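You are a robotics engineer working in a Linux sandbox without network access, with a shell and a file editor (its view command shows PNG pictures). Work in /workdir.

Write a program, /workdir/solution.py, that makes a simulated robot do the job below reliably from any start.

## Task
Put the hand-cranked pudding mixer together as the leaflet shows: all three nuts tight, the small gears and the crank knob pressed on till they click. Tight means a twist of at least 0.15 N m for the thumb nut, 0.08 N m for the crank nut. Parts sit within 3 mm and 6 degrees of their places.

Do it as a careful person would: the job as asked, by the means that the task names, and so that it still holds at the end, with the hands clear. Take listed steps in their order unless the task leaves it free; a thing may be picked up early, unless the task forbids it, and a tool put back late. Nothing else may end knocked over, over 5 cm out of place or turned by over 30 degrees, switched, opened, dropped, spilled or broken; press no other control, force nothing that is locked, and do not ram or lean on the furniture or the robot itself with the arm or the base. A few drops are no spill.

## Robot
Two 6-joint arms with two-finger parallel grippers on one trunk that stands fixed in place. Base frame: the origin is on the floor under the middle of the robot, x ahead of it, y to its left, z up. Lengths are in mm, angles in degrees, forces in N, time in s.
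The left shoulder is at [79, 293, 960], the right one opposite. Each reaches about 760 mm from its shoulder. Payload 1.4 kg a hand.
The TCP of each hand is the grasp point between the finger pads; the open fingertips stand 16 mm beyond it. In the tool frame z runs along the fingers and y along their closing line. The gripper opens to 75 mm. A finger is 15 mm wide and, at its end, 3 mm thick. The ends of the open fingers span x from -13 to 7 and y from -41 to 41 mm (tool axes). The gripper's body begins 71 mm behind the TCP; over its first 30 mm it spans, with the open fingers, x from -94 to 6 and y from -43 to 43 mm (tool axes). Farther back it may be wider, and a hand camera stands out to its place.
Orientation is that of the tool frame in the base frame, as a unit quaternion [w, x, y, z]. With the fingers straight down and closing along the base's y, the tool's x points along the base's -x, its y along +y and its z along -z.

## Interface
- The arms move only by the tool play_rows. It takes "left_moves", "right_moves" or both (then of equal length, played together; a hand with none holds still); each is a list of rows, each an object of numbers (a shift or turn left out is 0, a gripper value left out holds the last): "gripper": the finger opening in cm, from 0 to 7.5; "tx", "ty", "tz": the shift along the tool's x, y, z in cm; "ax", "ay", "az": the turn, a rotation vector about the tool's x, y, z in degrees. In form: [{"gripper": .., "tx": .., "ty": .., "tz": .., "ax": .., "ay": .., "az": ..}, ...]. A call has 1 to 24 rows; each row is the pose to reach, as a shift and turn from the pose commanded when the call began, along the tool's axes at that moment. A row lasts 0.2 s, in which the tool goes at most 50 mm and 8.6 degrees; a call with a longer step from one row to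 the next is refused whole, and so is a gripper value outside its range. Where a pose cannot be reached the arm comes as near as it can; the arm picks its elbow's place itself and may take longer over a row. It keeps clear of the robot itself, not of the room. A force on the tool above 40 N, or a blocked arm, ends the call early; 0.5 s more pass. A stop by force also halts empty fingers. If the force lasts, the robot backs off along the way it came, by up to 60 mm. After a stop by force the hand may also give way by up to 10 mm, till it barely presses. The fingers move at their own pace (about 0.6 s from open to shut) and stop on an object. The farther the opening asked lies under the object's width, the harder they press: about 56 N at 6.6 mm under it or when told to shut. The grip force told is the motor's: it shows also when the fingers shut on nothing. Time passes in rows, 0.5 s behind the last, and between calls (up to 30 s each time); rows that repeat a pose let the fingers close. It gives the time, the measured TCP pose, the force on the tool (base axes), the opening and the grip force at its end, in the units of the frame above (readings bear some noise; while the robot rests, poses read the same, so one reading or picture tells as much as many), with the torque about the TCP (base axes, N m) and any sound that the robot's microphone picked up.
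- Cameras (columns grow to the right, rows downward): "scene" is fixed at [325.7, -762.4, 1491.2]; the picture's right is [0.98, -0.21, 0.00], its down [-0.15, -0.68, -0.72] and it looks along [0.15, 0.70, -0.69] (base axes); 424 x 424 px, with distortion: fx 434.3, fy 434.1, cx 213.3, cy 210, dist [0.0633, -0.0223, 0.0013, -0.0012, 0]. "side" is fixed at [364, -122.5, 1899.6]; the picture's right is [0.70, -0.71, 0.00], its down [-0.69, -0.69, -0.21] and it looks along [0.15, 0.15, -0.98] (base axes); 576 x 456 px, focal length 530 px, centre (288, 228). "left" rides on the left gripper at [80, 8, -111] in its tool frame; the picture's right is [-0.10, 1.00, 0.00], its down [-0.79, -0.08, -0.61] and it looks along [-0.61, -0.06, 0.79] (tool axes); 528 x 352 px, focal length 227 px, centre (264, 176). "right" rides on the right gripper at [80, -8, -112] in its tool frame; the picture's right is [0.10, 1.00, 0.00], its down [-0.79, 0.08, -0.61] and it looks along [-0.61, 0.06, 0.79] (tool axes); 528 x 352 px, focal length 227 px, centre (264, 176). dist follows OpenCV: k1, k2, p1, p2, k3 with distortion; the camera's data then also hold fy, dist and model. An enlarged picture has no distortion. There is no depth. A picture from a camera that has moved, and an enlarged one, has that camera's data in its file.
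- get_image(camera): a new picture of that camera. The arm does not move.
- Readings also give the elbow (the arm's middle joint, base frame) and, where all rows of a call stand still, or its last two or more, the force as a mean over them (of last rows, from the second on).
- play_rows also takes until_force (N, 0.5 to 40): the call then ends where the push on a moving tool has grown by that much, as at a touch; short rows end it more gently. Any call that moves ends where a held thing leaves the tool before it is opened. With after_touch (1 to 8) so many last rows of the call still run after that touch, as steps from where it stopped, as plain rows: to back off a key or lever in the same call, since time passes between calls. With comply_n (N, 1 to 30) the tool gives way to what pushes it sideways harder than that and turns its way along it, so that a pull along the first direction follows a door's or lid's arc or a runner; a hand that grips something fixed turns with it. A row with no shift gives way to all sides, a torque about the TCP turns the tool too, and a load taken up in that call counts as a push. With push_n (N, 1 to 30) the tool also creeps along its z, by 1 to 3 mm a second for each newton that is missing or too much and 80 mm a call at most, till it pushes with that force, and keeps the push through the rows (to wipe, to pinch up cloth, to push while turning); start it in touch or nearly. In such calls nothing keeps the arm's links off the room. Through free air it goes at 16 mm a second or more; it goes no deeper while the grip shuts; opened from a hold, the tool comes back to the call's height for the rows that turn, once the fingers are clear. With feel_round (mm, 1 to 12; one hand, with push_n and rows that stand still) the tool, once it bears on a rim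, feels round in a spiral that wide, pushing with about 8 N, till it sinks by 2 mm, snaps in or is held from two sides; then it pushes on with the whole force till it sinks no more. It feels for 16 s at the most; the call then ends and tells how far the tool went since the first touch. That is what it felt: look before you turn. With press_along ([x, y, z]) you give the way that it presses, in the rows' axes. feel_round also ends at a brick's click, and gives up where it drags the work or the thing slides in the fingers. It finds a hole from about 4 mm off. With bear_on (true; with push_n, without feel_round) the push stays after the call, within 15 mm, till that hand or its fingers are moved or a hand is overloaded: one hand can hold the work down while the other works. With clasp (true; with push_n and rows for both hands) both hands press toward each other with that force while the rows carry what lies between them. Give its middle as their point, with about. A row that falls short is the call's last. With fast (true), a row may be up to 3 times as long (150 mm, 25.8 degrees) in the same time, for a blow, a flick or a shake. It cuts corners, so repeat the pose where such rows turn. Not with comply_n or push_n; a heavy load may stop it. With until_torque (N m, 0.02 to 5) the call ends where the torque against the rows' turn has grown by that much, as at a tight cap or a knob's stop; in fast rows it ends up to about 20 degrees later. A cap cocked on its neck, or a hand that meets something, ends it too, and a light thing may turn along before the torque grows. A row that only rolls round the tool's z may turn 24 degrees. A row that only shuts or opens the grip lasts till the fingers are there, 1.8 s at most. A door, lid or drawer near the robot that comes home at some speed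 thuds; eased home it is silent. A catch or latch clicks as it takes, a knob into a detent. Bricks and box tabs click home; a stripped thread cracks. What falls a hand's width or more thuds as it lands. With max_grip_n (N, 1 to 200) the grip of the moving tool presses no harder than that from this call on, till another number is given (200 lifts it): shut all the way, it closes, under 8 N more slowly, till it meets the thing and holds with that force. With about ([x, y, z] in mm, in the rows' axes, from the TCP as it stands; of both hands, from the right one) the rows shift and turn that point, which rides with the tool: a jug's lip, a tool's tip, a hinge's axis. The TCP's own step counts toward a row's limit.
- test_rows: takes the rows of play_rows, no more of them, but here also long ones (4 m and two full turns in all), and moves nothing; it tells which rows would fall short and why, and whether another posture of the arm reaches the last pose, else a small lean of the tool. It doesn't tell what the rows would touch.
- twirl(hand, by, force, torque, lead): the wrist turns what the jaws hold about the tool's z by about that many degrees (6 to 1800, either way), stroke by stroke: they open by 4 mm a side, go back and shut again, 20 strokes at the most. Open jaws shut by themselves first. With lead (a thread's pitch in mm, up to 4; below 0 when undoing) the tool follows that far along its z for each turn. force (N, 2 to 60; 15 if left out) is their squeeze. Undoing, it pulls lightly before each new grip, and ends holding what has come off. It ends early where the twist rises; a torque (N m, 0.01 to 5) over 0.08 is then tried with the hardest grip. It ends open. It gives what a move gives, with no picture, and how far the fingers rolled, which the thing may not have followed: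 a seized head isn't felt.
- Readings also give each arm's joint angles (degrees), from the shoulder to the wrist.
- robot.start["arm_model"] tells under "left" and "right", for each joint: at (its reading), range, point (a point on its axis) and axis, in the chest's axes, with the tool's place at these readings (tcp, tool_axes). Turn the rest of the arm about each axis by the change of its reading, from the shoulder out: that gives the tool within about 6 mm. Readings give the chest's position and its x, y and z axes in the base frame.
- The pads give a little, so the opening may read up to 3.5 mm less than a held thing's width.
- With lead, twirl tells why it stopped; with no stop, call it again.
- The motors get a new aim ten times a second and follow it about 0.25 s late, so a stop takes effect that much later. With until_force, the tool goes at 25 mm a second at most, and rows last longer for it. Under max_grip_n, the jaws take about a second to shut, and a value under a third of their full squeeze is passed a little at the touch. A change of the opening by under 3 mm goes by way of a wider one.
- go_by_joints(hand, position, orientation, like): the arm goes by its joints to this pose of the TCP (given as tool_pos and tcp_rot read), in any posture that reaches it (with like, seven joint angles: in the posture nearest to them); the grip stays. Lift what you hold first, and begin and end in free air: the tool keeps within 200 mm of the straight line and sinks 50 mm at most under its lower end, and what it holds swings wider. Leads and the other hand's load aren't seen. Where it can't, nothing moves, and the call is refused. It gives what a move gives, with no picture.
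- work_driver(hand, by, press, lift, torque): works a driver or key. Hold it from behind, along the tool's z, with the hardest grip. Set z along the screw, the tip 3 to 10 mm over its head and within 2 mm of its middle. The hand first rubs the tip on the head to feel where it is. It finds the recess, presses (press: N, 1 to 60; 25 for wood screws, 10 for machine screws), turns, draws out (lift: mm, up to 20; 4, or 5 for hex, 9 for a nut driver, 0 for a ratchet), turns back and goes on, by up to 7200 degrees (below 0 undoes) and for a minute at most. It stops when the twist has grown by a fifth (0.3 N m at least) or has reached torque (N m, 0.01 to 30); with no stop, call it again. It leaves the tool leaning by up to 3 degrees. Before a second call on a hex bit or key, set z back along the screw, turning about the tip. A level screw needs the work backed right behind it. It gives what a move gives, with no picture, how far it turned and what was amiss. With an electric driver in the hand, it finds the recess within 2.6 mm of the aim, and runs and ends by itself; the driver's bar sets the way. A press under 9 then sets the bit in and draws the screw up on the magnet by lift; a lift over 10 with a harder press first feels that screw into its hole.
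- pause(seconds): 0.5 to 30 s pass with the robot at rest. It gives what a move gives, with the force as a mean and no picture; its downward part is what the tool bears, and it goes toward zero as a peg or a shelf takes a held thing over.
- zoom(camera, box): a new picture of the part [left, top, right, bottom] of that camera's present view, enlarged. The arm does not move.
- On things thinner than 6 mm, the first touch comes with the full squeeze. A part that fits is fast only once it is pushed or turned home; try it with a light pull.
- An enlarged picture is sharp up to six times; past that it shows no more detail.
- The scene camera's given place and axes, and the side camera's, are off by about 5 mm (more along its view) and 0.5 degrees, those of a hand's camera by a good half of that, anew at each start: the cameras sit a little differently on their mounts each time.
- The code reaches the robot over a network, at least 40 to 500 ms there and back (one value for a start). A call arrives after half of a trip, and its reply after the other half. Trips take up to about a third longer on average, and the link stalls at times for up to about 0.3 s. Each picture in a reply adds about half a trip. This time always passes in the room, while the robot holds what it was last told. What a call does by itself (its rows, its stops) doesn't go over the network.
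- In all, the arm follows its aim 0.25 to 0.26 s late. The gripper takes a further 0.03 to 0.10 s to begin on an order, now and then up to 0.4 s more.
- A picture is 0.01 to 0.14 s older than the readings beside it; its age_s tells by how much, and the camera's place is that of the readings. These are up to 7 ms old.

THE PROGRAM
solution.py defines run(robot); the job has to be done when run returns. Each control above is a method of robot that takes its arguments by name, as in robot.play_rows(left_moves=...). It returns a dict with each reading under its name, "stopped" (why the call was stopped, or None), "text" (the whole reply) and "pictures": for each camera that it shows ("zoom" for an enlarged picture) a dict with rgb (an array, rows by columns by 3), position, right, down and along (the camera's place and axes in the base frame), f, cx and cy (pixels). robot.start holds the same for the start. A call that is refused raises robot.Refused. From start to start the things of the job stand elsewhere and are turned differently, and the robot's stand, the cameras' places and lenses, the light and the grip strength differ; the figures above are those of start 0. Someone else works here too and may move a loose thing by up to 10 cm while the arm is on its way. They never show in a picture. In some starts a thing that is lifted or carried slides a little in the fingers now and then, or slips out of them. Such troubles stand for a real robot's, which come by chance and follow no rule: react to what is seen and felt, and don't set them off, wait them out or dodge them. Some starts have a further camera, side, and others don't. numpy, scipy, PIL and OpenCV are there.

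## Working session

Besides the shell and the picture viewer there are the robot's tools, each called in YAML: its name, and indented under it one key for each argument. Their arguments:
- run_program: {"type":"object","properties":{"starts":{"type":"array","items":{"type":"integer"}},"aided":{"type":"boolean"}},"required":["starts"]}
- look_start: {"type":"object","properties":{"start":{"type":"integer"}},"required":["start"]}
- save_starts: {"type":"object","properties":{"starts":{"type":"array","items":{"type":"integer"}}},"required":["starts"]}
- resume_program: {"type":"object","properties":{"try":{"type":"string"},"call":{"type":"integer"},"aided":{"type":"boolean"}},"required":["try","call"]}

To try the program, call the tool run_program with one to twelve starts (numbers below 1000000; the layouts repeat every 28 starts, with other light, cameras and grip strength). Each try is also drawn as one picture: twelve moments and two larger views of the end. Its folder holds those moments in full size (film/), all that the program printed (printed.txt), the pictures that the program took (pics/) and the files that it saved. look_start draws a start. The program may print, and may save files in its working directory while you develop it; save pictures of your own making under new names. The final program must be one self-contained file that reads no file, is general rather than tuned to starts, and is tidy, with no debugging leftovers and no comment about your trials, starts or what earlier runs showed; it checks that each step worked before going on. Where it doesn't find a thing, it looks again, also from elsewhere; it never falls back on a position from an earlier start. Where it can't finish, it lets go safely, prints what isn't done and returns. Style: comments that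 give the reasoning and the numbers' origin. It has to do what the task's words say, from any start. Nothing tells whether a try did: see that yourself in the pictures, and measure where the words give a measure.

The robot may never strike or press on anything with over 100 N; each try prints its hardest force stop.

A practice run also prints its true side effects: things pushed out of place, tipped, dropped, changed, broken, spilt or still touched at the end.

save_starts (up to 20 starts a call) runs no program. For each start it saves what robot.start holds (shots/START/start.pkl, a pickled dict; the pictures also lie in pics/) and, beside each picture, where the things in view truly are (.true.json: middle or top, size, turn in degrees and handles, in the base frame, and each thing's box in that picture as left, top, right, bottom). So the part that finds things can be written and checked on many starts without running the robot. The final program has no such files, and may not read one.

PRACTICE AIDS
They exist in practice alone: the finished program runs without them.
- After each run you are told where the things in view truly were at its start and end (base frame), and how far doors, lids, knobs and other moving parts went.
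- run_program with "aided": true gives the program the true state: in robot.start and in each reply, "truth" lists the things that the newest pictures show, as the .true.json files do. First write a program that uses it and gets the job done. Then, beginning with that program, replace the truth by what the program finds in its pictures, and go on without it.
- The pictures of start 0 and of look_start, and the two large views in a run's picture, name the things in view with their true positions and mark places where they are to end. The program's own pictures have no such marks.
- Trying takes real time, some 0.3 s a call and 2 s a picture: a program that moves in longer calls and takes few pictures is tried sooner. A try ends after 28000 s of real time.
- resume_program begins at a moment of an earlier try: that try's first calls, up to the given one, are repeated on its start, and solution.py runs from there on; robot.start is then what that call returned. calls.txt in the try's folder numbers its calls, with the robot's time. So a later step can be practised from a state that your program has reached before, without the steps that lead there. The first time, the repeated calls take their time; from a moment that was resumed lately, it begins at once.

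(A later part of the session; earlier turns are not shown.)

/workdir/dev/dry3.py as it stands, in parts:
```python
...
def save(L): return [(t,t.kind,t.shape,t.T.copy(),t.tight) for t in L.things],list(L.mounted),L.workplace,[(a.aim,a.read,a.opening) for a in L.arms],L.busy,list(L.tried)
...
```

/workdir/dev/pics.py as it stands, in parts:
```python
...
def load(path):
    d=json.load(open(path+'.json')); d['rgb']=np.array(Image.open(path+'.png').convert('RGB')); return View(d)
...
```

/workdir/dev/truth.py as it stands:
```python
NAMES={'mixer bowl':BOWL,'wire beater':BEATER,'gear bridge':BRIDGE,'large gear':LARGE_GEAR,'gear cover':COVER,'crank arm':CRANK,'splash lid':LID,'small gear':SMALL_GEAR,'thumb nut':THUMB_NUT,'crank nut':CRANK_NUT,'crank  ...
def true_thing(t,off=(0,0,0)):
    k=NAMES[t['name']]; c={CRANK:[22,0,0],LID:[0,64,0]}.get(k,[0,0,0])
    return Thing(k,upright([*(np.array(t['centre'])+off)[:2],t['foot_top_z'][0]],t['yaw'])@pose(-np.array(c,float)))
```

run_program:
  starts: [74,75,84,85,86,87,88,89,90,91,92,93]

```text
start 74: the program ran to its end; ended at 1850 s after 1088 calls; force stops 0; side effects: none; picture: runs/050_start74/film.png
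truly, at the start (base frame, mm): mixer bowl middle [598.0, 194.0, 776.0], turned -90.0 degrees; wire beater middle [568.0, -322.0, 772.0], turned 87.0 degrees; wire beater middle [447.0, -258.0, 772.0], turned 100.0 degrees; gear bridge middle [399.0, 537.0, 751.0], turned -101.0 degrees; large gear middle [468.0, -92.0, 741.0], turned -131.0 degrees; gear cover middle [354.0, 224.0, 731.0], turned 101.0 degrees; crank arm middle [392.0, 6.0, 735.0], turned 177.0 degrees; splash lid middle [500.0, 549.0, 738.0], turned -101.0 degrees; splash lid middle [596.0, 530.0, 738.0], turned -101.0 degrees; small gear middle [496.0, -32.0, 732.0], turned 86.0 degrees; small gear middle [715.0, -43.0, 728.0], turned 67.0 degrees; thumb nut middle [542.0, -193.0, 731.0], turned -63.0 degrees; thumb nut middle [381.0, -139.0, 731.0], turned -167.0 degrees; crank nut middle [443.0, 217.0, 726.0], turned 59.0 degrees; crank knob middle [456.0, 309.0, 738.0], turned 150.0 degrees; grey lid tray middle [502.0, 517.0, 726.0], turned -101.0 degrees
truly, at the end (base frame, mm): mixer bowl middle [434.0, 130.0, 776.0], turned -118.0 degrees; wire beater middle [417.0, 98.0, 779.0], turned 122.0 degrees; wire beater middle [450.0, 161.0, 779.0], turned 121.0 degrees; gear bridge middle [434.0, 129.0, 837.0], turned -118.0 degrees; large gear middle [434.0, 129.0, 835.0], turned -116.0 degrees; gear cover middle [434.0, 130.0, 829.0], turned -117.0 degrees; crank arm middle [445.0, 150.0, 854.0], turned 64.0 degrees; splash lid middle [491.0, 99.0, 818.0], turned -119.0 degrees; splash lid middle [378.0, 161.0, 818.0], turned 62.0 degrees; small gear middle [417.0, 98.0, 827.0], turned 106.0 degrees; small gear middle [450.0, 161.0, 827.0], turned -148.0 degrees; thumb nut middle [485.0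, 228.0, 825.0], turned -80.0 degrees; thumb nut middle [382.0, 31.0, 825.0], turned 127.0 degrees; crank nut middle [434.0, 129.0, 860.0], turned -150.0 degrees; crank knob middle [457.0, 175.0, 868.0], turned -176.0 degrees; grey lid tray middle [502.0, 517.0, 726.0], turned -101.0 degrees
Trying again: the splash lid is not where it was.
The mixer is put together.

start 75: the program ran to its end; ended at 1571 s after 1004 calls; force stops 0; side effects: none; picture: runs/050_start75/film.png
truly, at the start (base frame, mm): mixer bowl middle [595.0, 201.0, 776.0], turned -90.0 degrees; wire beater middle [577.0, -249.0, 772.0], turned -125.0 degrees; wire beater middle [439.0, -238.0, 772.0], turned 94.0 degrees; gear bridge middle [371.0, 497.0, 751.0], turned -92.0 degrees; large gear middle [364.0, 88.0, 737.0], turned -163.0 degrees; gear cover middle [498.0, -51.0, 735.0], turned -90.0 degrees; crank arm middle [407.0, -151.0, 735.0], turned -57.0 degrees; splash lid middle [470.0, 525.0, 738.0], turned -92.0 degrees; splash lid middle [586.0, 517.0, 738.0], turned 91.0 degrees; small gear middle [453.0, 295.0, 728.0], turned -8.0 degrees; small gear middle [467.0, 134.0, 728.0], turned 114.0 degrees; thumb nut middle [710.0, -109.0, 727.0], turned 25.0 degrees; thumb nut middle [316.0, -86.0, 727.0], turned -63.0 degrees; crank nut middle [513.0, 402.0, 730.0], turned 173.0 degrees; crank knob middle [369.0, 274.0, 738.0], turned -140.0 degrees; grey lid tray middle [476.0, 493.0, 726.0], turned -92.0 degrees
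truly, at the end (base frame, mm): mixer bowl middle [416.0, 136.0, 776.0], turned -127.0 degrees; wire beater middle [395.0, 107.0, 779.0], turned -81.0 degrees; wire beater middle [438.0, 165.0, 779.0], turned 127.0 degrees; gear bridge middle [416.0, 135.0, 837.0], turned -127.0 degrees; large gear middle [417.0, 135.0, 835.0], turned 114.0 degrees; gear cover middle [417.0, 136.0, 829.0], turned -127.0 degrees; crank arm middle [431.0, 155.0, 853.0], turned 54.0 degrees; splash lid middle [368.0, 174.0, 818.0], turned 53.0 degrees; splash lid middle [469.0, 97.0, 818.0], turned -127.0 degrees; small gear middle [395.0, 107.0, 827.0], turned -173.0 degrees; small gear middle [438.0, 165.0, 827.0], turned -97.0 degrees; thumb nut middle [350.0, 47.0, 825.0], turned 85.0 degrees; thumb nut middle [483.0, 225.0, 825.0], turned -60.0 degrees; crank nut middle [416.0, 135.0, 860.0], turned 133.0 degrees; crank knob middle [447.0, 176.0, 868.0], turned 79.0 degrees; grey lid tray middle [476.0, 493.0, 726.0], turned -92.0 degrees
The mixer is put together.

start 84: the program ran to its end; ended at 1705 s after 983 calls; force stops 0; side effects: none; picture: runs/050_start84/film.png
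truly, at the start (base frame, mm): mixer bowl middle [646.0, 94.0, 776.0], turned -92.0 degrees; wire beater middle [671.0, -197.0, 776.0], turned -117.0 degrees; wire beater middle [458.0, -96.0, 776.0], turned 52.0 degrees; gear bridge middle [445.0, 408.0, 751.0], turned -85.0 degrees; large gear middle [659.0, -105.0, 741.0], turned 22.0 degrees; gear cover middle [532.0, -217.0, 735.0], turned 47.0 degrees; crank arm middle [508.0, -391.0, 731.0], turned 119.0 degrees; splash lid middle [539.0, 448.0, 738.0], turned -85.0 degrees; splash lid middle [637.0, 457.0, 738.0], turned -85.0 degrees; small gear middle [419.0, 126.0, 728.0], turned 82.0 degrees; small gear middle [491.0, 91.0, 728.0], turned 157.0 degrees; thumb nut middle [404.0, -22.0, 727.0], turned 54.0 degrees; thumb nut middle [740.0, -190.0, 727.0], turned 170.0 degrees; crank nut middle [462.0, 227.0, 726.0], turned -29.0 degrees; crank knob middle [513.0, 164.0, 738.0], turned -24.0 degrees; grey lid tray middle [550.0, 417.0, 726.0], turned -85.0 degrees
truly, at the end (base frame, mm): mixer bowl middle [474.0, 158.0, 776.0], turned -120.0 degrees; wire beater middle [492.0, 189.0, 779.0], turned -90.0 degrees; wire beater middle [456.0, 127.0, 779.0], turned 75.0 degrees; gear bridge middle [474.0, 158.0, 837.0], turned -120.0 degrees; large gear middle [650.0, -107.0, 741.0], turned 21.0 degrees; gear cover middle [523.0, -218.0, 735.0], turned 47.0 degrees; crank arm middle [508.0, -391.0, 731.0], turned 119.0 degrees; splash lid middle [539.0, 448.0, 738.0], turned -85.0 degrees; splash lid middle [637.0, 457.0, 738.0], turned -85.0 degrees; small gear middle [376.0, 277.0, 728.0], turned 96.0 degrees; small gear middle [376.0, 576.0, 728.0], turned -9.0 degrees; thumb nut middle [418.0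, 62.0, 825.0], turned 59.0 degrees; thumb nut middle [856.0, -152.0, 727.0], turned -65.0 degrees; crank nut middle [377.0, 617.0, 726.0], turned 31.0 degrees; crank knob middle [556.0, 317.0, 742.0], turned 7.0 degrees; grey lid tray middle [550.0, 417.0, 726.0], turned -85.0 degrees
Trying again: the fingers did not get hold of the thumb nut.
Giving up: a thumb nut is not to be found. Not done: thumb nut, small gear, large gear, cover, crank arm, crank nut, crank knob, splash lid.

start 85: the program ran to its end; ended at 1628 s after 1041 calls; force stops 0; side effects: none; picture: runs/050_start85/film.png
truly, at the start (base frame, mm): mixer bowl middle [583.0, 82.0, 776.0], turned 90.0 degrees; wire beater middle [629.0, -239.0, 776.0], turned -36.0 degrees; wire beater middle [574.0, -316.0, 776.0], turned 151.0 degrees; gear bridge middle [434.0, 408.0, 751.0], turned -100.0 degrees; large gear middle [693.0, -168.0, 737.0], turned 94.0 degrees; gear cover middle [417.0, 118.0, 731.0], turned -75.0 degrees; crank arm middle [444.0, -357.0, 731.0], turned -16.0 degrees; splash lid middle [535.0, 422.0, 738.0], turned -100.0 degrees; splash lid middle [632.0, 405.0, 738.0], turned -100.0 degrees; small gear middle [330.0, -124.0, 728.0], turned 159.0 degrees; small gear middle [320.0, -234.0, 728.0], turned 134.0 degrees; thumb nut middle [513.0, -349.0, 727.0], turned -177.0 degrees; thumb nut middle [457.0, -88.0, 731.0], turned -13.0 degrees; crank nut middle [336.0, 192.0, 726.0], turned 10.0 degrees; crank knob middle [563.0, 266.0, 742.0], turned 1.0 degrees; grey gear tray middle [498.0, -196.0, 732.0], turned -90.0 degrees
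truly, at the end (base frame, mm): mixer bowl middle [420.0, 69.0, 776.0], turned 68.0 degrees; wire beater middle [434.0, 102.0, 779.0], turned 7.0 degrees; wire beater middle [406.0, 36.0, 779.0], turned -172.0 degrees; gear bridge middle [419.0, 69.0, 837.0], turned -112.0 degrees; large gear middle [419.0, 68.0, 835.0], turned 128.0 degrees; gear cover middle [419.0, 69.0, 829.0], turned -112.0 degrees; crank arm middle [410.0, 46.0, 853.0], turned -112.0 degrees; splash lid middle [479.0, 45.0, 818.0], turned -111.0 degrees; splash lid middle [362.0, 92.0, 818.0], turned 68.0 degrees; small gear middle [406.0, 36.0, 827.0], turned -130.0 degrees; small gear middle [434.0, 102.0, 827.0], turned 98.0 degrees; thumb nut middle [462.0, 171.0, 825.0], turned 137.0 degrees; thumb nut middle [378.0, -34.0, 825.0], turned 86.0 degrees; crank nut middle [419.0, 69.0, 860.0], turned -56.0 degrees; crank knob middle [400.0, 21.0, 868.0], turned -36.0 degrees; grey lid tray middle [537.0, 389.0, 726.0], turned -100.0 degrees
Trying again: the small gear is not where it was.
The mixer is put together.

start 86: the program ran to its end; ended at 1723 s after 1071 calls; force stops 0; side effects: none; picture: runs/050_start86/film.png
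truly, at the start (base frame, mm): mixer bowl middle [549.0, 99.0, 776.0], turned -90.0 degrees; wire beater middle [616.0, -82.0, 772.0], turned -59.0 degrees; wire beater middle [322.0, -326.0, 776.0], turned -131.0 degrees; gear bridge middle [382.0, 428.0, 751.0], turned -85.0 degrees; large gear middle [673.0, -215.0, 737.0], turned -26.0 degrees; gear cover middle [442.0, -217.0, 735.0], turned 117.0 degrees; crank arm middle [591.0, -408.0, 731.0], turned -11.0 degrees; splash lid middle [476.0, 469.0, 738.0], turned -85.0 degrees; splash lid middle [574.0, 477.0, 738.0], turned -85.0 degrees; small gear middle [280.0, -150.0, 728.0], turned 27.0 degrees; small gear middle [375.0, 66.0, 728.0], turned -178.0 degrees; thumb nut middle [570.0, -307.0, 731.0], turned -76.0 degrees; thumb nut middle [308.0, -41.0, 727.0], turned 119.0 degrees; crank nut middle [304.0, 227.0, 726.0], turned 118.0 degrees; crank knob middle [383.0, 146.0, 738.0], turned -130.0 degrees; grey gear tray middle [448.0, -196.0, 732.0], turned -90.0 degrees
truly, at the end (base frame, mm): mixer bowl middle [425.0, 54.0, 776.0], turned -94.0 degrees; wire beater middle [428.0, 90.0, 779.0], turned -34.0 degrees; wire beater middle [423.0, 18.0, 779.0], turned -79.0 degrees; gear bridge middle [425.0, 54.0, 837.0], turned -94.0 degrees; large gear middle [425.0, 54.0, 835.0], turned 27.0 degrees; gear cover middle [424.0, 53.0, 829.0], turned -94.0 degrees; crank arm middle [427.0, 78.0, 853.0], turned 87.0 degrees; splash lid middle [361.0, 58.0, 818.0], turned 86.0 degrees; splash lid middle [490.0, 48.0, 818.0], turned -96.0 degrees; small gear middle [428.0, 90.0, 827.0], turned 116.0 degrees; small gear middle [423.0, 18.0, 827.0], turned 146.0 degrees; thumb nut middle [418.0, -57.0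, 825.0], turned 31.0 degrees; thumb nut middle [432.0, 164.0, 825.0], turned 164.0 degrees; crank nut middle [425.0, 54.0, 860.0], turned 115.0 degrees; crank knob middle [428.0, 105.0, 868.0], turned 154.0 degrees; grey lid tray middle [487.0, 437.0, 726.0], turned -85.0 degrees
The mixer is put together.

start 87: the program ran to its end; ended at 1932 s after 1057 calls; force stops 0; side effects: none; picture: runs/050_start87/film.png
truly, at the start (base frame, mm): mixer bowl middle [560.0, 86.0, 776.0], turned -92.0 degrees; wire beater middle [307.0, -221.0, 776.0], turned 36.0 degrees; wire beater middle [607.0, -302.0, 772.0], turned 27.0 degrees; gear bridge middle [351.0, 406.0, 751.0], turned -92.0 degrees; large gear middle [375.0, -8.0, 737.0], turned 115.0 degrees; gear cover middle [465.0, -148.0, 735.0], turned 84.0 degrees; crank arm middle [454.0, -262.0, 735.0], turned 175.0 degrees; splash lid middle [449.0, 435.0, 738.0], turned -92.0 degrees; splash lid middle [547.0, 433.0, 738.0], turned -92.0 degrees; small gear middle [286.0, -7.0, 728.0], turned 125.0 degrees; small gear middle [357.0, 172.0, 728.0], turned 10.0 degrees; thumb nut middle [495.0, -353.0, 727.0], turned 65.0 degrees; thumb nut middle [567.0, -99.0, 731.0], turned 117.0 degrees; crank nut middle [351.0, 93.0, 726.0], turned -70.0 degrees; crank knob middle [415.0, 80.0, 738.0], turned -162.0 degrees; grey gear tray middle [448.0, -196.0, 732.0], turned -90.0 degrees
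truly, at the end (base frame, mm): mixer bowl middle [429.0, 56.0, 776.0], turned -105.0 degrees; wire beater middle [420.0, 21.0, 779.0], turned 45.0 degrees; wire beater middle [438.0, 91.0, 779.0], turned 59.0 degrees; gear bridge middle [429.0, 55.0, 837.0], turned -106.0 degrees; large gear middle [429.0, 55.0, 835.0], turned 74.0 degrees; gear cover middle [429.0, 55.0, 829.0], turned 75.0 degrees; crank arm middle [422.0, 32.0, 853.0], turned -106.0 degrees; splash lid middle [492.0, 38.0, 818.0], turned -106.0 degrees; splash lid middle [368.0, 72.0, 818.0], turned 75.0 degrees; small gear middle [420.0, 21.0, 827.0], turned 104.0 degrees; small gear middle [438.0, 91.0, 827.0], turned -31.0 degrees; thumb nut middle [400.0, -51.0, 825.0], turned 111.0 degrees; thumb nut middle [458.0, 163.0, 825.0], turned 129.0 degrees; crank nut middle [429.0, 55.0, 860.0], turned 24.0 degrees; crank knob middle [415.0, 6.0, 868.0], turned 34.0 degrees; grey lid tray middle [456.0, 403.0, 726.0], turned -92.0 degrees
Trying again: the left arm was stopped on its way: stopped in row 10 (left hand): the held thing left the tool; the commanded pose is now the measured one.
Trying again: the large gear is not where it was.
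The mixer is put together.

start 88: the program ran to its end; ended at 1566 s after 1046 calls; force stops 0; side effects: none; picture: runs/050_start88/film.png
truly, at the start (base frame, mm): mixer bowl middle [455.0, -184.0, 776.0], turned -3.0 degrees; wire beater middle [292.0, -534.0, 772.0], turned 165.0 degrees; wire beater middle [433.0, -377.0, 772.0], turned 99.0 degrees; gear bridge middle [377.0, 83.0, 751.0], turned 88.0 degrees; large gear middle [619.0, -334.0, 737.0], turned -31.0 degrees; gear cover middle [463.0, -533.0, 735.0], turned -90.0 degrees; crank arm middle [372.0, -493.0, 735.0], turned -142.0 degrees; splash lid middle [455.0, 112.0, 738.0], turned -91.0 degrees; splash lid middle [553.0, 110.0, 738.0], turned -91.0 degrees; small gear middle [666.0, -502.0, 728.0], turned 9.0 degrees; small gear middle [432.0, -750.0, 728.0], turned -37.0 degrees; thumb nut middle [282.0, -470.0, 727.0], turned 14.0 degrees; thumb nut middle [396.0, -664.0, 731.0], turned -126.0 degrees; crank nut middle [278.0, -112.0, 726.0], turned 133.0 degrees; crank knob middle [654.0, -35.0, 738.0], turned -11.0 degrees; grey gear tray middle [448.0, -546.0, 732.0], turned -90.0 degrees
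truly, at the end (base frame, mm): mixer bowl middle [451.0, -178.0, 776.0], turned -65.0 degrees; wire beater middle [436.0, -145.0, 779.0], turned -141.0 degrees; wire beater middle [467.0, -210.0, 779.0], turned 100.0 degrees; gear bridge middle [452.0, -178.0, 837.0], turned 114.0 degrees; large gear middle [452.0, -178.0, 835.0], turned -66.0 degrees; gear cover middle [452.0, -178.0, 829.0], turned -66.0 degrees; crank arm middle [462.0, -200.0, 853.0], turned -66.0 degrees; splash lid middle [511.0, -152.0, 818.0], turned -66.0 degrees; splash lid middle [394.0, -201.0, 818.0], turned 114.0 degrees; small gear middle [467.0, -210.0, 827.0], turned 85.0 degrees; small gear middle [436.0, -145.0, 827.0], turned -5.0 degrees; thumb nut middle [498.0, -279.0, 825.0], turned -13.0 degrees; thumb nut middle [405.0, -77.0, 825.0], turned -34.0 degrees; crank nut middle [452.0, -178.0, 860.0], turned 104.0 degrees; crank knob middle [473.0, -224.0, 868.0], turned 41.0 degrees; grey gear tray middle [448.0, -546.0, 732.0], turned -90.0 degrees
Trying again: no hand can take the crank nut.
The mixer is put together.

start 89: the program ran to its end; ended at 1684 s after 1012 calls; force stops 0; side effects: none; picture: runs/050_start89/film.png
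truly, at the start (base frame, mm): mixer bowl middle [540.0, 208.0, 776.0], turned -90.0 degrees; wire beater middle [625.0, -167.0, 772.0], turned 39.0 degrees; wire beater middle [537.0, -288.0, 772.0], turned -15.0 degrees; gear bridge middle [312.0, 511.0, 751.0], turned -90.0 degrees; large gear middle [386.0, 232.0, 737.0], turned 88.0 degrees; gear cover middle [448.0, -51.0, 735.0], turned -90.0 degrees; crank arm middle [446.0, -261.0, 731.0], turned 159.0 degrees; splash lid middle [409.0, 542.0, 738.0], turned -90.0 degrees; splash lid middle [507.0, 542.0, 738.0], turned -90.0 degrees; small gear middle [383.0, -58.0, 732.0], turned 97.0 degrees; small gear middle [400.0, 105.0, 728.0], turned 94.0 degrees; thumb nut middle [360.0, -204.0, 731.0], turned -86.0 degrees; thumb nut middle [300.0, 173.0, 727.0], turned 173.0 degrees; crank nut middle [551.0, 402.0, 730.0], turned 166.0 degrees; crank knob middle [400.0, 288.0, 738.0], turned 33.0 degrees; grey lid tray middle [417.0, 510.0, 726.0], turned -90.0 degrees
truly, at the end (base frame, mm): mixer bowl middle [435.0, 131.0, 776.0], turned -131.0 degrees; wire beater middle [458.0, 159.0, 779.0], turned 94.0 degrees; wire beater middle [412.0, 104.0, 779.0], turned 19.0 degrees; gear bridge middle [436.0, 132.0, 837.0], turned -131.0 degrees; large gear middle [436.0, 131.0, 835.0], turned 109.0 degrees; gear cover middle [436.0, 132.0, 829.0], turned -130.0 degrees; crank arm middle [420.0, 113.0, 853.0], turned -131.0 degrees; splash lid middle [387.0, 172.0, 818.0], turned 50.0 degrees; splash lid middle [486.0, 91.0, 818.0], turned -129.0 degrees; small gear middle [458.0, 159.0, 827.0], turned -114.0 degrees; small gear middle [412.0, 104.0, 827.0], turned 94.0 degrees; thumb nut middle [363.0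, 47.0, 825.0], turned 170.0 degrees; thumb nut middle [507.0, 215.0, 825.0], turned -156.0 degrees; crank nut middle [436.0, 132.0, 860.0], turned -118.0 degrees; crank knob middle [403.0, 93.0, 868.0], turned 38.0 degrees; grey lid tray middle [416.0, 511.0, 726.0], turned -90.0 degrees
The mixer is put together.

start 90: the program ran to its end; ended at 1794 s after 1049 calls; force stops 0; side effects: none; picture: runs/050_start90/film.png
truly, at the start (base frame, mm): mixer bowl middle [606.0, 5.0, 776.0], turned -91.0 degrees; wire beater middle [431.0, -142.0, 772.0], turned -117.0 degrees; wire beater middle [767.0, -191.0, 772.0], turned 80.0 degrees; gear bridge middle [413.0, 309.0, 751.0], turned -91.0 degrees; large gear middle [399.0, -33.0, 737.0], turned 155.0 degrees; gear cover middle [549.0, -288.0, 735.0], turned -108.0 degrees; crank arm middle [431.0, -340.0, 735.0], turned 85.0 degrees; splash lid middle [510.0, 340.0, 738.0], turned -91.0 degrees; splash lid middle [608.0, 339.0, 738.0], turned -91.0 degrees; small gear middle [450.0, 102.0, 728.0], turned 128.0 degrees; small gear middle [638.0, -459.0, 728.0], turned -74.0 degrees; thumb nut middle [459.0, -523.0, 727.0], turned -163.0 degrees; thumb nut middle [361.0, -293.0, 727.0], turned 175.0 degrees; crank nut middle [734.0, 184.0, 726.0], turned -149.0 degrees; crank knob middle [705.0, 246.0, 738.0], turned 49.0 degrees; grey gear tray middle [548.0, -296.0, 732.0], turned -90.0 degrees
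truly, at the end (base frame, mm): mixer bowl middle [459.0, 57.0, 776.0], turned -108.0 degrees; wire beater middle [448.0, 23.0, 779.0], turned -93.0 degrees; wire beater middle [470.0, 92.0, 779.0], turned 117.0 degrees; gear bridge middle [459.0, 57.0, 837.0], turned 72.0 degrees; large gear middle [459.0, 56.0, 835.0], turned -105.0 degrees; gear cover middle [459.0, 56.0, 829.0], turned -107.0 degrees; crank arm middle [453.0, 33.0, 854.0], turned -105.0 degrees; splash lid middle [399.0, 76.0, 818.0], turned 73.0 degrees; splash lid middle [520.0, 37.0, 818.0], turned -107.0 degrees; small gear middle [470.0, 92.0, 827.0], turned 133.0 degrees; small gear middle [448.0, 23.0, 827.0], turned -34.0 degrees; thumb nut middle [493.0, 163.0, 825.0], turned -90.0 degrees; thumb nut middle [425.0, -48.0, 825.0], turned 114.0 degrees; crank nut middle [459.0, 57.0, 860.0], turned -161.0 degrees; crank knob middle [445.0, 7.0, 868.0], turned 14.0 degrees; grey lid tray middle [518.0, 308.0, 726.0], turned -91.0 degrees
Trying again: the thumb nut is not where it was.
The mixer is put together.

start 91: the program ran to its end; ended at 1624 s after 1082 calls; force stops 0; side effects: none; picture: runs/050_start91/film.png
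truly, at the start (base frame, mm): mixer bowl middle [635.0, 46.0, 776.0], turned -94.0 degrees; wire beater middle [486.0, 67.0, 772.0], turned 109.0 degrees; wire beater middle [377.0, -150.0, 772.0], turned 33.0 degrees; gear bridge middle [457.0, 355.0, 751.0], turned -71.0 degrees; large gear middle [671.0, -325.0, 741.0], turned 98.0 degrees; gear cover middle [624.0, -172.0, 735.0], turned -143.0 degrees; crank arm middle [582.0, -310.0, 735.0], turned 162.0 degrees; splash lid middle [539.0, 416.0, 738.0], turned -71.0 degrees; splash lid middle [632.0, 448.0, 738.0], turned -71.0 degrees; small gear middle [487.0, 173.0, 728.0], turned -45.0 degrees; small gear middle [498.0, -76.0, 728.0], turned 35.0 degrees; thumb nut middle [417.0, 22.0, 727.0], turned 65.0 degrees; thumb nut middle [475.0, -473.0, 727.0], turned 166.0 degrees; crank nut middle [416.0, 157.0, 726.0], turned -26.0 degrees; crank knob middle [429.0, -66.0, 738.0], turned 17.0 degrees; grey gear tray middle [548.0, -246.0, 732.0], turned -90.0 degrees
truly, at the end (base frame, mm): mixer bowl middle [449.0, 69.0, 776.0], turned -110.0 degrees; wire beater middle [436.0, 36.0, 779.0], turned -155.0 degrees; wire beater middle [461.0, 103.0, 779.0], turned 70.0 degrees; gear bridge middle [449.0, 69.0, 837.0], turned 70.0 degrees; large gear middle [449.0, 68.0, 835.0], turned 130.0 degrees; gear cover middle [449.0, 69.0, 829.0], turned -110.0 degrees; crank arm middle [441.0, 46.0, 853.0], turned -110.0 degrees; splash lid middle [390.0, 91.0, 818.0], turned 69.0 degrees; splash lid middle [511.0, 48.0, 818.0], turned -109.0 degrees; small gear middle [461.0, 103.0, 827.0], turned -20.0 degrees; small gear middle [436.0, 36.0, 827.0], turned -6.0 degrees; thumb nut middle [487.0, 174.0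, 825.0], turned 139.0 degrees; thumb nut middle [410.0, -35.0, 825.0], turned 163.0 degrees; crank nut middle [449.0, 69.0, 860.0], turned -51.0 degrees; crank knob middle [432.0, 21.0, 868.0], turned -76.0 degrees; grey lid tray middle [557.0, 388.0, 726.0], turned -71.0 degrees
Trying again: the splash lid is not where it was.
The mixer is put together.

start 92: the program ran to its end; ended at 1700 s after 1130 calls; force stops 0; side effects: none; picture: runs/050_start92/film.png
truly, at the start (base frame, mm): mixer bowl middle [548.0, 44.0, 776.0], turned -90.0 degrees; wire beater middle [690.0, -293.0, 772.0], turned 150.0 degrees; wire beater middle [284.0, -270.0, 772.0], turned -146.0 degrees; gear bridge middle [339.0, 329.0, 751.0], turned -86.0 degrees; large gear middle [646.0, -195.0, 737.0], turned 177.0 degrees; gear cover middle [443.0, -297.0, 735.0], turned 83.0 degrees; crank arm middle [453.0, -410.0, 731.0], turned 171.0 degrees; splash lid middle [434.0, 368.0, 738.0], turned -86.0 degrees; splash lid middle [532.0, 376.0, 738.0], turned -86.0 degrees; small gear middle [619.0, -261.0, 728.0], turned 17.0 degrees; small gear middle [375.0, -368.0, 732.0], turned 88.0 degrees; thumb nut middle [302.0, -4.0, 727.0], turned 70.0 degrees; thumb nut middle [361.0, -438.0, 727.0], turned 99.0 degrees; crank nut middle [324.0, 53.0, 726.0], turned 33.0 degrees; crank knob middle [400.0, -43.0, 738.0], turned -13.0 degrees; grey gear tray middle [448.0, -246.0, 732.0], turned -90.0 degrees
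truly, at the end (base frame, mm): mixer bowl middle [423.0, 75.0, 776.0], turned -107.0 degrees; wire beater middle [434.0, 109.0, 779.0], turned -169.0 degrees; wire beater middle [412.0, 41.0, 779.0], turned -137.0 degrees; gear bridge middle [424.0, 75.0, 837.0], turned -107.0 degrees; large gear middle [424.0, 75.0, 835.0], turned -167.0 degrees; gear cover middle [424.0, 75.0, 829.0], turned 72.0 degrees; crank arm middle [431.0, 97.0, 853.0], turned 72.0 degrees; splash lid middle [363.0, 94.0, 818.0], turned 72.0 degrees; splash lid middle [485.0, 54.0, 818.0], turned -109.0 degrees; small gear middle [412.0, 41.0, 827.0], turned 57.0 degrees; small gear middle [434.0, 109.0, 827.0], turned -78.0 degrees; thumb nut middle [456.0, 181.0, 825.0], turned 140.0 degrees; thumb nut middle [389.0, -31.0, 825.0], turned -179.0 degrees; crank nut middle [424.0, 75.0, 860.0], turned 92.0 degrees; crank knob middle [439.0, 123.0, 868.0], turned 152.0 degrees; grey lid tray middle [444.0, 337.0, 726.0], turned -86.0 degrees
Trying again: the splash lid does not sit right.
The mixer is put together.

start 93: the program ran to its end; ended at 1716 s after 964 calls; force stops 0; side effects: none; picture: runs/050_start93/film.png
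truly, at the start (base frame, mm): mixer bowl middle [548.0, 144.0, 776.0], turned -90.0 degrees; wire beater middle [278.0, -175.0, 772.0], turned -96.0 degrees; wire beater middle [602.0, -286.0, 772.0], turned 134.0 degrees; gear bridge middle [323.0, 428.0, 751.0], turned -85.0 degrees; large gear middle [326.0, 154.0, 737.0], turned -65.0 degrees; gear cover middle [443.0, -131.0, 735.0], turned -93.0 degrees; crank arm middle [382.0, 73.0, 731.0], turned 13.0 degrees; splash lid middle [418.0, 467.0, 738.0], turned -85.0 degrees; splash lid middle [515.0, 476.0, 738.0], turned -85.0 degrees; small gear middle [321.0, 16.0, 728.0], turned -173.0 degrees; small gear middle [388.0, -312.0, 728.0], turned -46.0 degrees; thumb nut middle [375.0, -110.0, 731.0], turned 51.0 degrees; thumb nut middle [503.0, -332.0, 727.0], turned 124.0 degrees; crank nut middle [413.0, 232.0, 726.0], turned -13.0 degrees; crank knob middle [654.0, 333.0, 738.0], turned -17.0 degrees; grey gear tray middle [448.0, -146.0, 732.0], turned -90.0 degrees
truly, at the end (base frame, mm): mixer bowl middle [441.0, 81.0, 776.0], turned -110.0 degrees; wire beater middle [429.0, 47.0, 779.0], turned -66.0 degrees; wire beater middle [454.0, 115.0, 779.0], turned 175.0 degrees; gear bridge middle [441.0, 81.0, 837.0], turned -110.0 degrees; large gear middle [441.0, 81.0, 835.0], turned 69.0 degrees; gear cover middle [441.0, 82.0, 829.0], turned -110.0 degrees; crank arm middle [449.0, 103.0, 854.0], turned 70.0 degrees; splash lid middle [503.0, 58.0, 818.0], turned -110.0 degrees; splash lid middle [382.0, 104.0, 818.0], turned 70.0 degrees; small gear middle [454.0, 115.0, 827.0], turned -20.0 degrees; small gear middle [429.0, 47.0, 827.0], turned -50.0 degrees; thumb nut middle [480.0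, 185.0, 825.0], turned 166.0 degrees; thumb nut middle [402.0, -23.0, 825.0], turned 154.0 degrees; crank nut middle [441.0, 81.0, 860.0], turned -40.0 degrees; crank knob middle [458.0, 129.0, 868.0], turned -35.0 degrees; grey lid tray middle [428.0, 436.0, 726.0], turned -85.0 degrees
The mixer is put together.
```

```bash
cd /workdir; cat runs/050_start84/printed.txt; ls runs/050_start84/pics | wc -l; ls runs/050_start84/pics | sed -n '1,6p'; ls runs/050_start84/film; cat dev/dry.py | head -80
```

```text
Trying again: the fingers did not get hold of the thumb nut.
Giving up: a thumb nut is not to be found. Not done: thumb nut, small gear, large gear, cover, crank arm, crank nut, crank knob, splash lid.
984
000_left.json
000_left.png
000_right.json
000_right.png
000_scene.json
000_scene.png
00_0s.png
01_44s.png
02_89s.png
03_130s.png
04_240s.png
05_374s.png
06_591s.png
07_774s.png
08_974s.png
09_1144s.png
10_1417s.png
11_1705s.png
"""dry.py first last [seed]: the whole job without physics or pictures, to try the planning"""
exec(open('/workdir/dev/pics.py').read())
import traceback
LOG=[]
def debug(*a):
    if a and a[0] in('FETCH','ASIDE','WORKPLACE','WIND','TROUBLE','RIGHT','TURN'): LOG.append(' '.join(map(str,a)))
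def dump(*a): pass
def on_trouble(*a): pass
def truth_near(*a): pass
def fake_play(s,aims,opening=None,after=0,**o):
    for A in aims:
        q=s.linkage.joints(A)
        if q is None or s.linkage.spare(q)<-2: LOG.append(f'  UNREACHABLE aim {A[:3,3].round()} {traceback.extract_stack()[-3].name}/{traceback.extract_stack()[-2].name} {None if q is None else q.round()}'); break
    s.rows=getattr(s,'rows',0)+len(aims)
    if aims: s.aim=s.read=aims[-1]
    if opening is not None: s.opening=opening if opening else s.want-1
Arm.play=fake_play; Arm.rest=lambda s,seconds=0:None; Arm.close_up=lambda s,*a:None; Arm.picture=lambda s,*a:None; Arm.want=5
class Dry(Fitter):
    def look_at(s,*a,**k): return True
    def sight_mixer(s,*a,**k): return True
    def sight_held(s,*a,**k): return True
    def sight_both(s,*a,**k): return True
    def check_seated(s,*a,**k): return None
    def search(s,view,thing,*a,**k): return Fit(thing.T,1)
    def pick(s,thing,arm,grip): arm.want=grip.width; return super().pick(thing,arm,grip)
    def sight_offset(s,*a): return np.zeros(6)
    def insert(s,arm,seat,step,away):
        if step.kind is CRANK: s.hook_on(arm,seat,step,0)
        s.align(arm,seat,step.entry+5,1,away); s.lower(arm,seat,step.rest)
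    def square_crank(s): step=STEPS[8]; s.turn_crank(s.seats_of(step)[0],10); s.turn_crank(s.seats_of(step)[0],0)
    def wind(s,nut,step):
        seat=min(step.seats,key=lambda seat:norm(s.offset(nut.T,seat)[:3])); arm,grip,first,last=s.winding(seat,nut.kind)
        if first-last<150 or grip.tilt: debug('WIND',arm.name,grip.tilt,round(first-last))
        s.go(arm,shifted(levelled(s.bowl.T@seat,first),(step.rest+20)*UP)@inv(grip.hold),grip.gape); nut.tight=True; nut.T=s.bowl.T@seat
def layout(n,seed=0):
    r=type('R',(),{})(); r.start=pickle.load(open(f'/workdir/shots/{n}/start.pkl','rb')); r.seen=[]
    L=Dry(r); seen={}
    for f in glob.glob(f'/workdir/shots/{n}/pics/*.true.json')+glob.glob(f'/workdir/runs/*_start{n}/pics/0*.true.json'):
        d=json.load(open(f))
        for t in d if isinstance(d,list) else d.get('things',[]):
            if t['name'] in NAMES and sum(k[0]==NAMES[t['name']].name for k in seen)<NAMES[t['name']].count and not any(k[0]==NAMES[t['name']].name and norm(np.subtract(k[1],t['centre']))<5 for k in seen): seen[NAMES[t['name']].name,tuple(t['centre'])]=t
    L.things=[true_thing(t) for t in seen.values()]; L.bowl=[t for t in L.things if t.kind is BOWL][0]; L.middle=L.bowl.T[:3,3].copy(); L.furthest=L.middle[0]+100
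    rng=np.random.default_rng(seed*100+n)
    front={1:301,3:251,6:347,9:245,12:352,13:316,14:303,2:244,5:247,8:249,11:347}.get(n,min(apply(t.T,t.kind.rim)[:,0].min() for t in L.things)-8); mid={4:-230}.get(n,L.middle[1]); L.table=np.array([[front,mid-580],[max(apply(t.T,t.kind.middle)[0] for t in L.things),mid+580]])
    def drop(th,near,rad):
        rel=Relief([t for t in L.things if t is not th])
        for _ in range(3000):
            p=np.array([*(near[:2]+rng.uniform(-rad,rad,2)),0]); p[2]=rel.under(p); T=upright(p,rng.uniform(0,360))
            if p[2]<TABLE+5 and front+20<p[0]<L.middle[0]+150 and rel.under(apply(T,th.kind.points),10).max()<p[2]+.5: th.T=T; return True
    for k in L.missing():
        if k.handles:
            while k in L.missing(): th=Thing(k,np.eye(4)); drop(th,L.middle+[-100,0,0],250); L.things.append(th)
    if seed:
        for i in rng.permutation(len(L.loose()))[:5]: th=L.loose()[i]; drop(th,th.T[:3,3],80)
    for a in L.arms: a.reply={a.name+'_grip_force':0}
    L.busy=L.arms[0]
    for a in L.arms: L.park(a)
    return L
if __name__=='__main__':
  for n in range(int(sys.argv[1]),int(sys.argv[2])+1):
    LOG.clear(); t0=time.time(); L=layout(n,int(sys.argv[3]) if len(sys.argv)>3 else 0); res='ok'
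    try:
        for step in STEPS:
            for k in range(3):
                try: L.do(step); break
                except Trouble as e:
                    LOG.append('TROUBLE '+str(e)+' in '+'/'.join(f.name for f in traceback.extract_tb(e.__traceback__)[2:]))
                    if k==2: raise
                    L.free_hand(); L.find_mixer()
                    if L.workplace is not None and not L.at_workplace(): L.workplace=None
        for a in L.arms: L.park(a)
    except Trouble as e: res='FAIL '+str(e)+' in '+'/'.join(f.name for f in traceback.extract_tb(e.__traceback__)[2:])
    print(n,res,'asides',sum(l.startswith('ASIDE') for l in LOG),'rows',sum(getattr(a,'rows',0) for a in L.arms),round(time.time()-t0),'s',flush=True)
    for l in LOG:
        if l.startswith(('  UNR','WIND','TROUBLE','WORK')) or res!='ok' and l in LOG[-3:] or os.environ.get('V'): print('    ',l)
```

View /workdir/runs/050_start84/film.png

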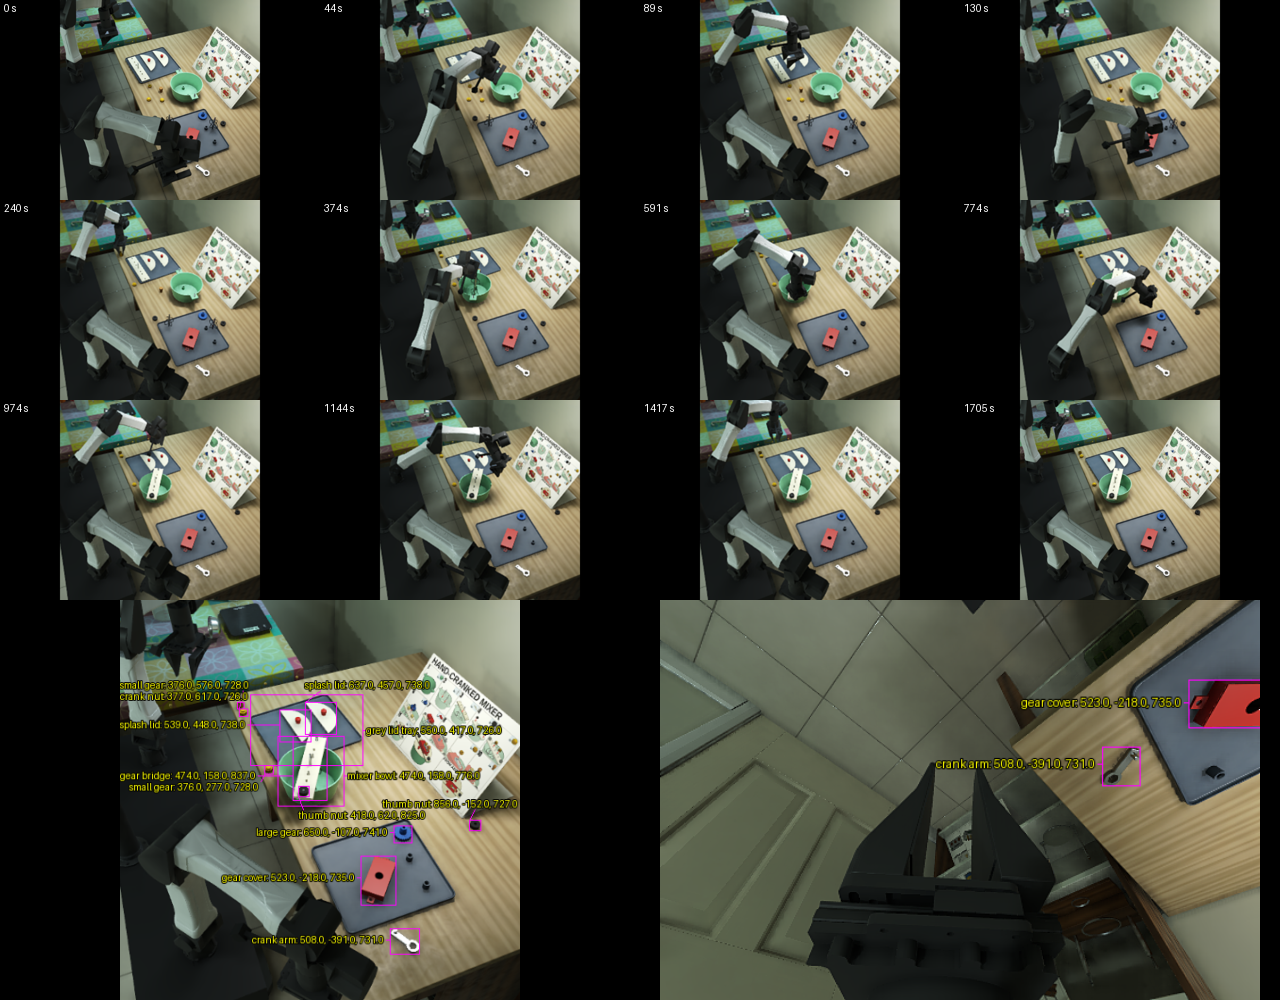

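```bash
cd /workdir && awk '$2>755 && $2<815' runs/050_start84/calls.txt; ls runs/050_start84/pics | grep png | awk 'NR>255 && NR<300' | tr '\n' ' '; cat runs/050_start84/pics/200_*.json | head -30; cat dev/pics.py | head -50
```

```text
470 761.5 s play_rows
471 761.7 s zoom
472 766.3 s play_rows
473 766.4 s zoom
474 774.4 s play_rows
475 774.5 s zoom
476 779.2 s play_rows
477 779.3 s zoom
478 785.8 s play_rows
479 785.9 s zoom
480 786.1 s zoom
481 788.1 s play_rows
482 788.2 s zoom
483 788.4 s zoom
484 790.6 s play_rows
485 790.8 s zoom
486 791.0 s zoom
487 798.8 s play_rows
488 798.9 s zoom
489 802.7 s play_rows
490 802.9 s zoom
491 810.4 s play_rows
492 810.6 s zoom
493 812.8 s play_rows
494 812.9 s zoom
595_zoom.png 597_zoom.png 598_zoom.png 600_zoom.png 601_zoom.png 603_zoom.png 604_zoom.png 606_zoom.png 607_zoom.png 609_zoom.png 610_zoom.png 612_zoom.png 613_zoom.png 615_zoom.png 616_zoom.png 619_zoom.png 621_zoom.png 623_zoom.png 625_zoom.png 627_zoom.png 629_zoom.png 631_zoom.png 635_zoom.png 636_zoom.png 638_zoom.png 639_zoom.png 641_zoom.png 642_zoom.png 644_zoom.png 645_zoom.png 647_zoom.png 648_zoom.png 650_zoom.png 651_zoom.png 653_zoom.png 654_zoom.png 656_zoom.png 657_zoom.png 659_zoom.png 660_zoom.png 662_zoom.png 663_zoom.png 665_zoom.png 666_zoom.png exec(open('/workdir/dev/orb.py').read())
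KK={k.name:k for k in PARTS+(BOWL,TRAY,TUBE)}
def load(path):
    d=json.load(open(path+'.json')); d['rgb']=np.array(Image.open(path+'.png').convert('RGB')); return View(d)
exec(open('/workdir/dev/tap.py').read().split('def debug')[0]); exec(open('/workdir/dev/truth.py').read()); exec(open('/workdir/dev/state.py').read())
def world(path,start=0,cls=Fitter):
    st=pickle.load(open(path,'rb')); r=type('R',(),{})(); r.start=pickle.load(open(f'/workdir/shots/{start}/start.pkl','rb')); r.start.update(st['start']); r.seen=[]
    return load_state(cls(r),st)
def view_of(a,path,opening):
    v=load(path); a.read=v.told@inv(a.told_mount); a.opening=opening; v.T=a.T@a.mount; v.cover=a.cover(); return v
def debug(*a): print(*a)
def pics_upto(d,calls):
    fs=[f[:-5] for f in sorted(glob.glob(d+'/pics/*.json'),key=lambda f:int(f.split('/')[-1].split('_')[0])) if '.true' not in f and '/000_' not in f]
    ns=[int(l.split()[0]) for l in open(d+'/calls.txt') if l.split() and l.split()[-1] in('get_image','zoom')]
    ns=ns[len(ns)-len(fs):]
    return [f for f,k in zip(fs,ns) if k<=calls]
def at_state(run,tag,n=2,back=0):
    d=f'/workdir/runs/{run}'; L=world(f'{d}/state_{tag}.pkl'); fs=pics_upto(d,pickle.load(open(f'{d}/state_{tag}.pkl','rb'))['calls'])
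    a=L.busy; fs=fs[len(fs)-n-back:len(fs)-back]
    return L,a,[view_of(a,f,a.opening) for f in fs]
def overlay(L,a,v,up=1,gain=1,extra=()):
    items=[(L.mixer(),L.bowl.T)]+([(a.held.shape,v.T@inv(a.mount)@a.hold)] if a.held else [])+list(extra)
    v=copy.copy(v); v.cover=v.cover[:1]
    return draw(v,items,up,gain=gain)cat: 'runs/050_start84/pics/200_*.json': No such file or directory
```

```bash
cd /workdir && awk '$2>690 && $2<775' runs/050_start84/calls.txt | tr '\n' ';'; echo; ls runs/050_start84/pics | grep png | sort -n | awk -F_ '{printf "%s ", $1}' | cut -c1-700; echo; grep -c "zoom\|get_image" runs/050_start84/calls.txt
```

```text
430 690.2 s play_rows;431 690.4 s get_image;432 690.7 s zoom;433 692.1 s play_rows;434 694.9 s play_rows;435 695.9 s play_rows;436 697.1 s play_rows;437 697.3 s get_image;438 697.6 s zoom;439 699.1 s play_rows;440 704.0 s play_rows;441 709.6 s play_rows;442 711.0 s play_rows;443 711.1 s zoom;444 712.7 s play_rows;445 713.9 s play_rows;446 714.0 s zoom;447 714.9 s play_rows;448 715.8 s play_rows;449 717.2 s play_rows;450 718.4 s pause;451 719.6 s play_rows;452 721.2 s play_rows;453 726.6 s play_rows;454 730.2 s play_rows;455 730.3 s zoom;456 734.1 s play_rows;457 738.3 s play_rows;458 738.4 s zoom;459 738.6 s zoom;460 740.6 s play_rows;461 740.8 s zoom;462 741.0 s zoom;463 742.8 s play_rows;464 743.0 s zoom;465 743.1 s zoom;466 748.1 s play_rows;467 748.2 s zoom;468 752.9 s play_rows;469 753.0 s zoom;470 761.5 s play_rows;471 761.7 s zoom;472 766.3 s play_rows;473 766.4 s zoom;474 774.4 s play_rows;475 774.5 s zoom;
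000 000 000 000 002 003 005 006 010 011 016 017 020 021 025 026 030 031 037 038 041 042 046 047 051 052 055 057 060 061 067 068 071 072 074 075 077 079 081 082 085 086 088 089 091 092 095 096 098 100 102 103 105 106 110 111 114 115 117 118 120 121 124 125 127 128 130 131 134 135 140 144 147 155 158 162 165 173 178 181 185 194 199 202 205 213 216 226 230 233 236 240 241 247 248 251 252 255 256 258 259 262 263 266 267 271 275 279 283 284 290 291 294 295 298 299 301 302 304 305 308 309 315 318 321 325 326 331 332 335 336 339 340 342 343 345 346 349 350 354 357 361 365 366 369 370 373 374 377 378 381 382 385 386 395 396 403 404 412 413 421 422 429 430 438 439 447 448 455 456 464 465 472 473 478 

488
```

```bash
cd /workdir && cat > /tmp/v84.py <<'E'
import glob,json,numpy as np
from PIL import Image,ImageDraw
d='/workdir/runs/050_start84'
fs=[f[:-5] for f in sorted(glob.glob(d+'/pics/*.json'),key=lambda f:int(f.split('/')[-1].split('_')[0])) if '.true' not in f and '/000_' not in f]
ns=[int(l.split()[0]) for l in open(d+'/calls.txt') if l.split() and l.split()[-1] in('get_image','zoom')]
print(len(fs),len(ns))
sel=[(f,k) for f,k in zip(fs,ns[len(ns)-len(fs):]) if 436<k<462]
for f,k in sel:
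    j=json.load(open(f+'.json')); print(k,f,np.round(j['position']),np.round(j['along'],2), round(j['f']))
W=Image.new('RGB',(528*3,352*2))
for i,(f,k) in enumerate(sel[1:7]):
    im=Image.open(f+'.png').convert('RGB').resize((528,352)); ImageDraw.Draw(im).text((5,5),str(k),fill='yellow'); W.paste(im,(i%3*528,i//3*352))
W.save('/tmp/v84.png')
E
python3 /tmp/v84.py
```

```text
488 488
437 /workdir/runs/050_start84/pics/485_left [395. -20. 955.] [ 0.18  0.58 -0.79] 227
438 /workdir/runs/050_start84/pics/486_zoom [395. -20. 955.] [ 0.18  0.58 -0.79] 1356
443 /workdir/runs/050_start84/pics/491_zoom [ 612. -251.  765.] [ 0.9   0.43 -0.04] 1194
446 /workdir/runs/050_start84/pics/494_zoom [ 609. -252.  737.] [ 0.9   0.43 -0.07] 1356
455 /workdir/runs/050_start84/pics/503_zoom [ 317.  203. 1039.] [ 0.75 -0.3  -0.6 ] 451
458 /workdir/runs/050_start84/pics/507_zoom [ 449. -230.  912.] [ 0.87  0.21 -0.44] 454
459 /workdir/runs/050_start84/pics/508_zoom [ 449. -230.  912.] [ 0.87  0.21 -0.44] 454
461 /workdir/runs/050_start84/pics/510_zoom [ 483. -232.  846.] [ 0.96  0.21 -0.19] 454
```

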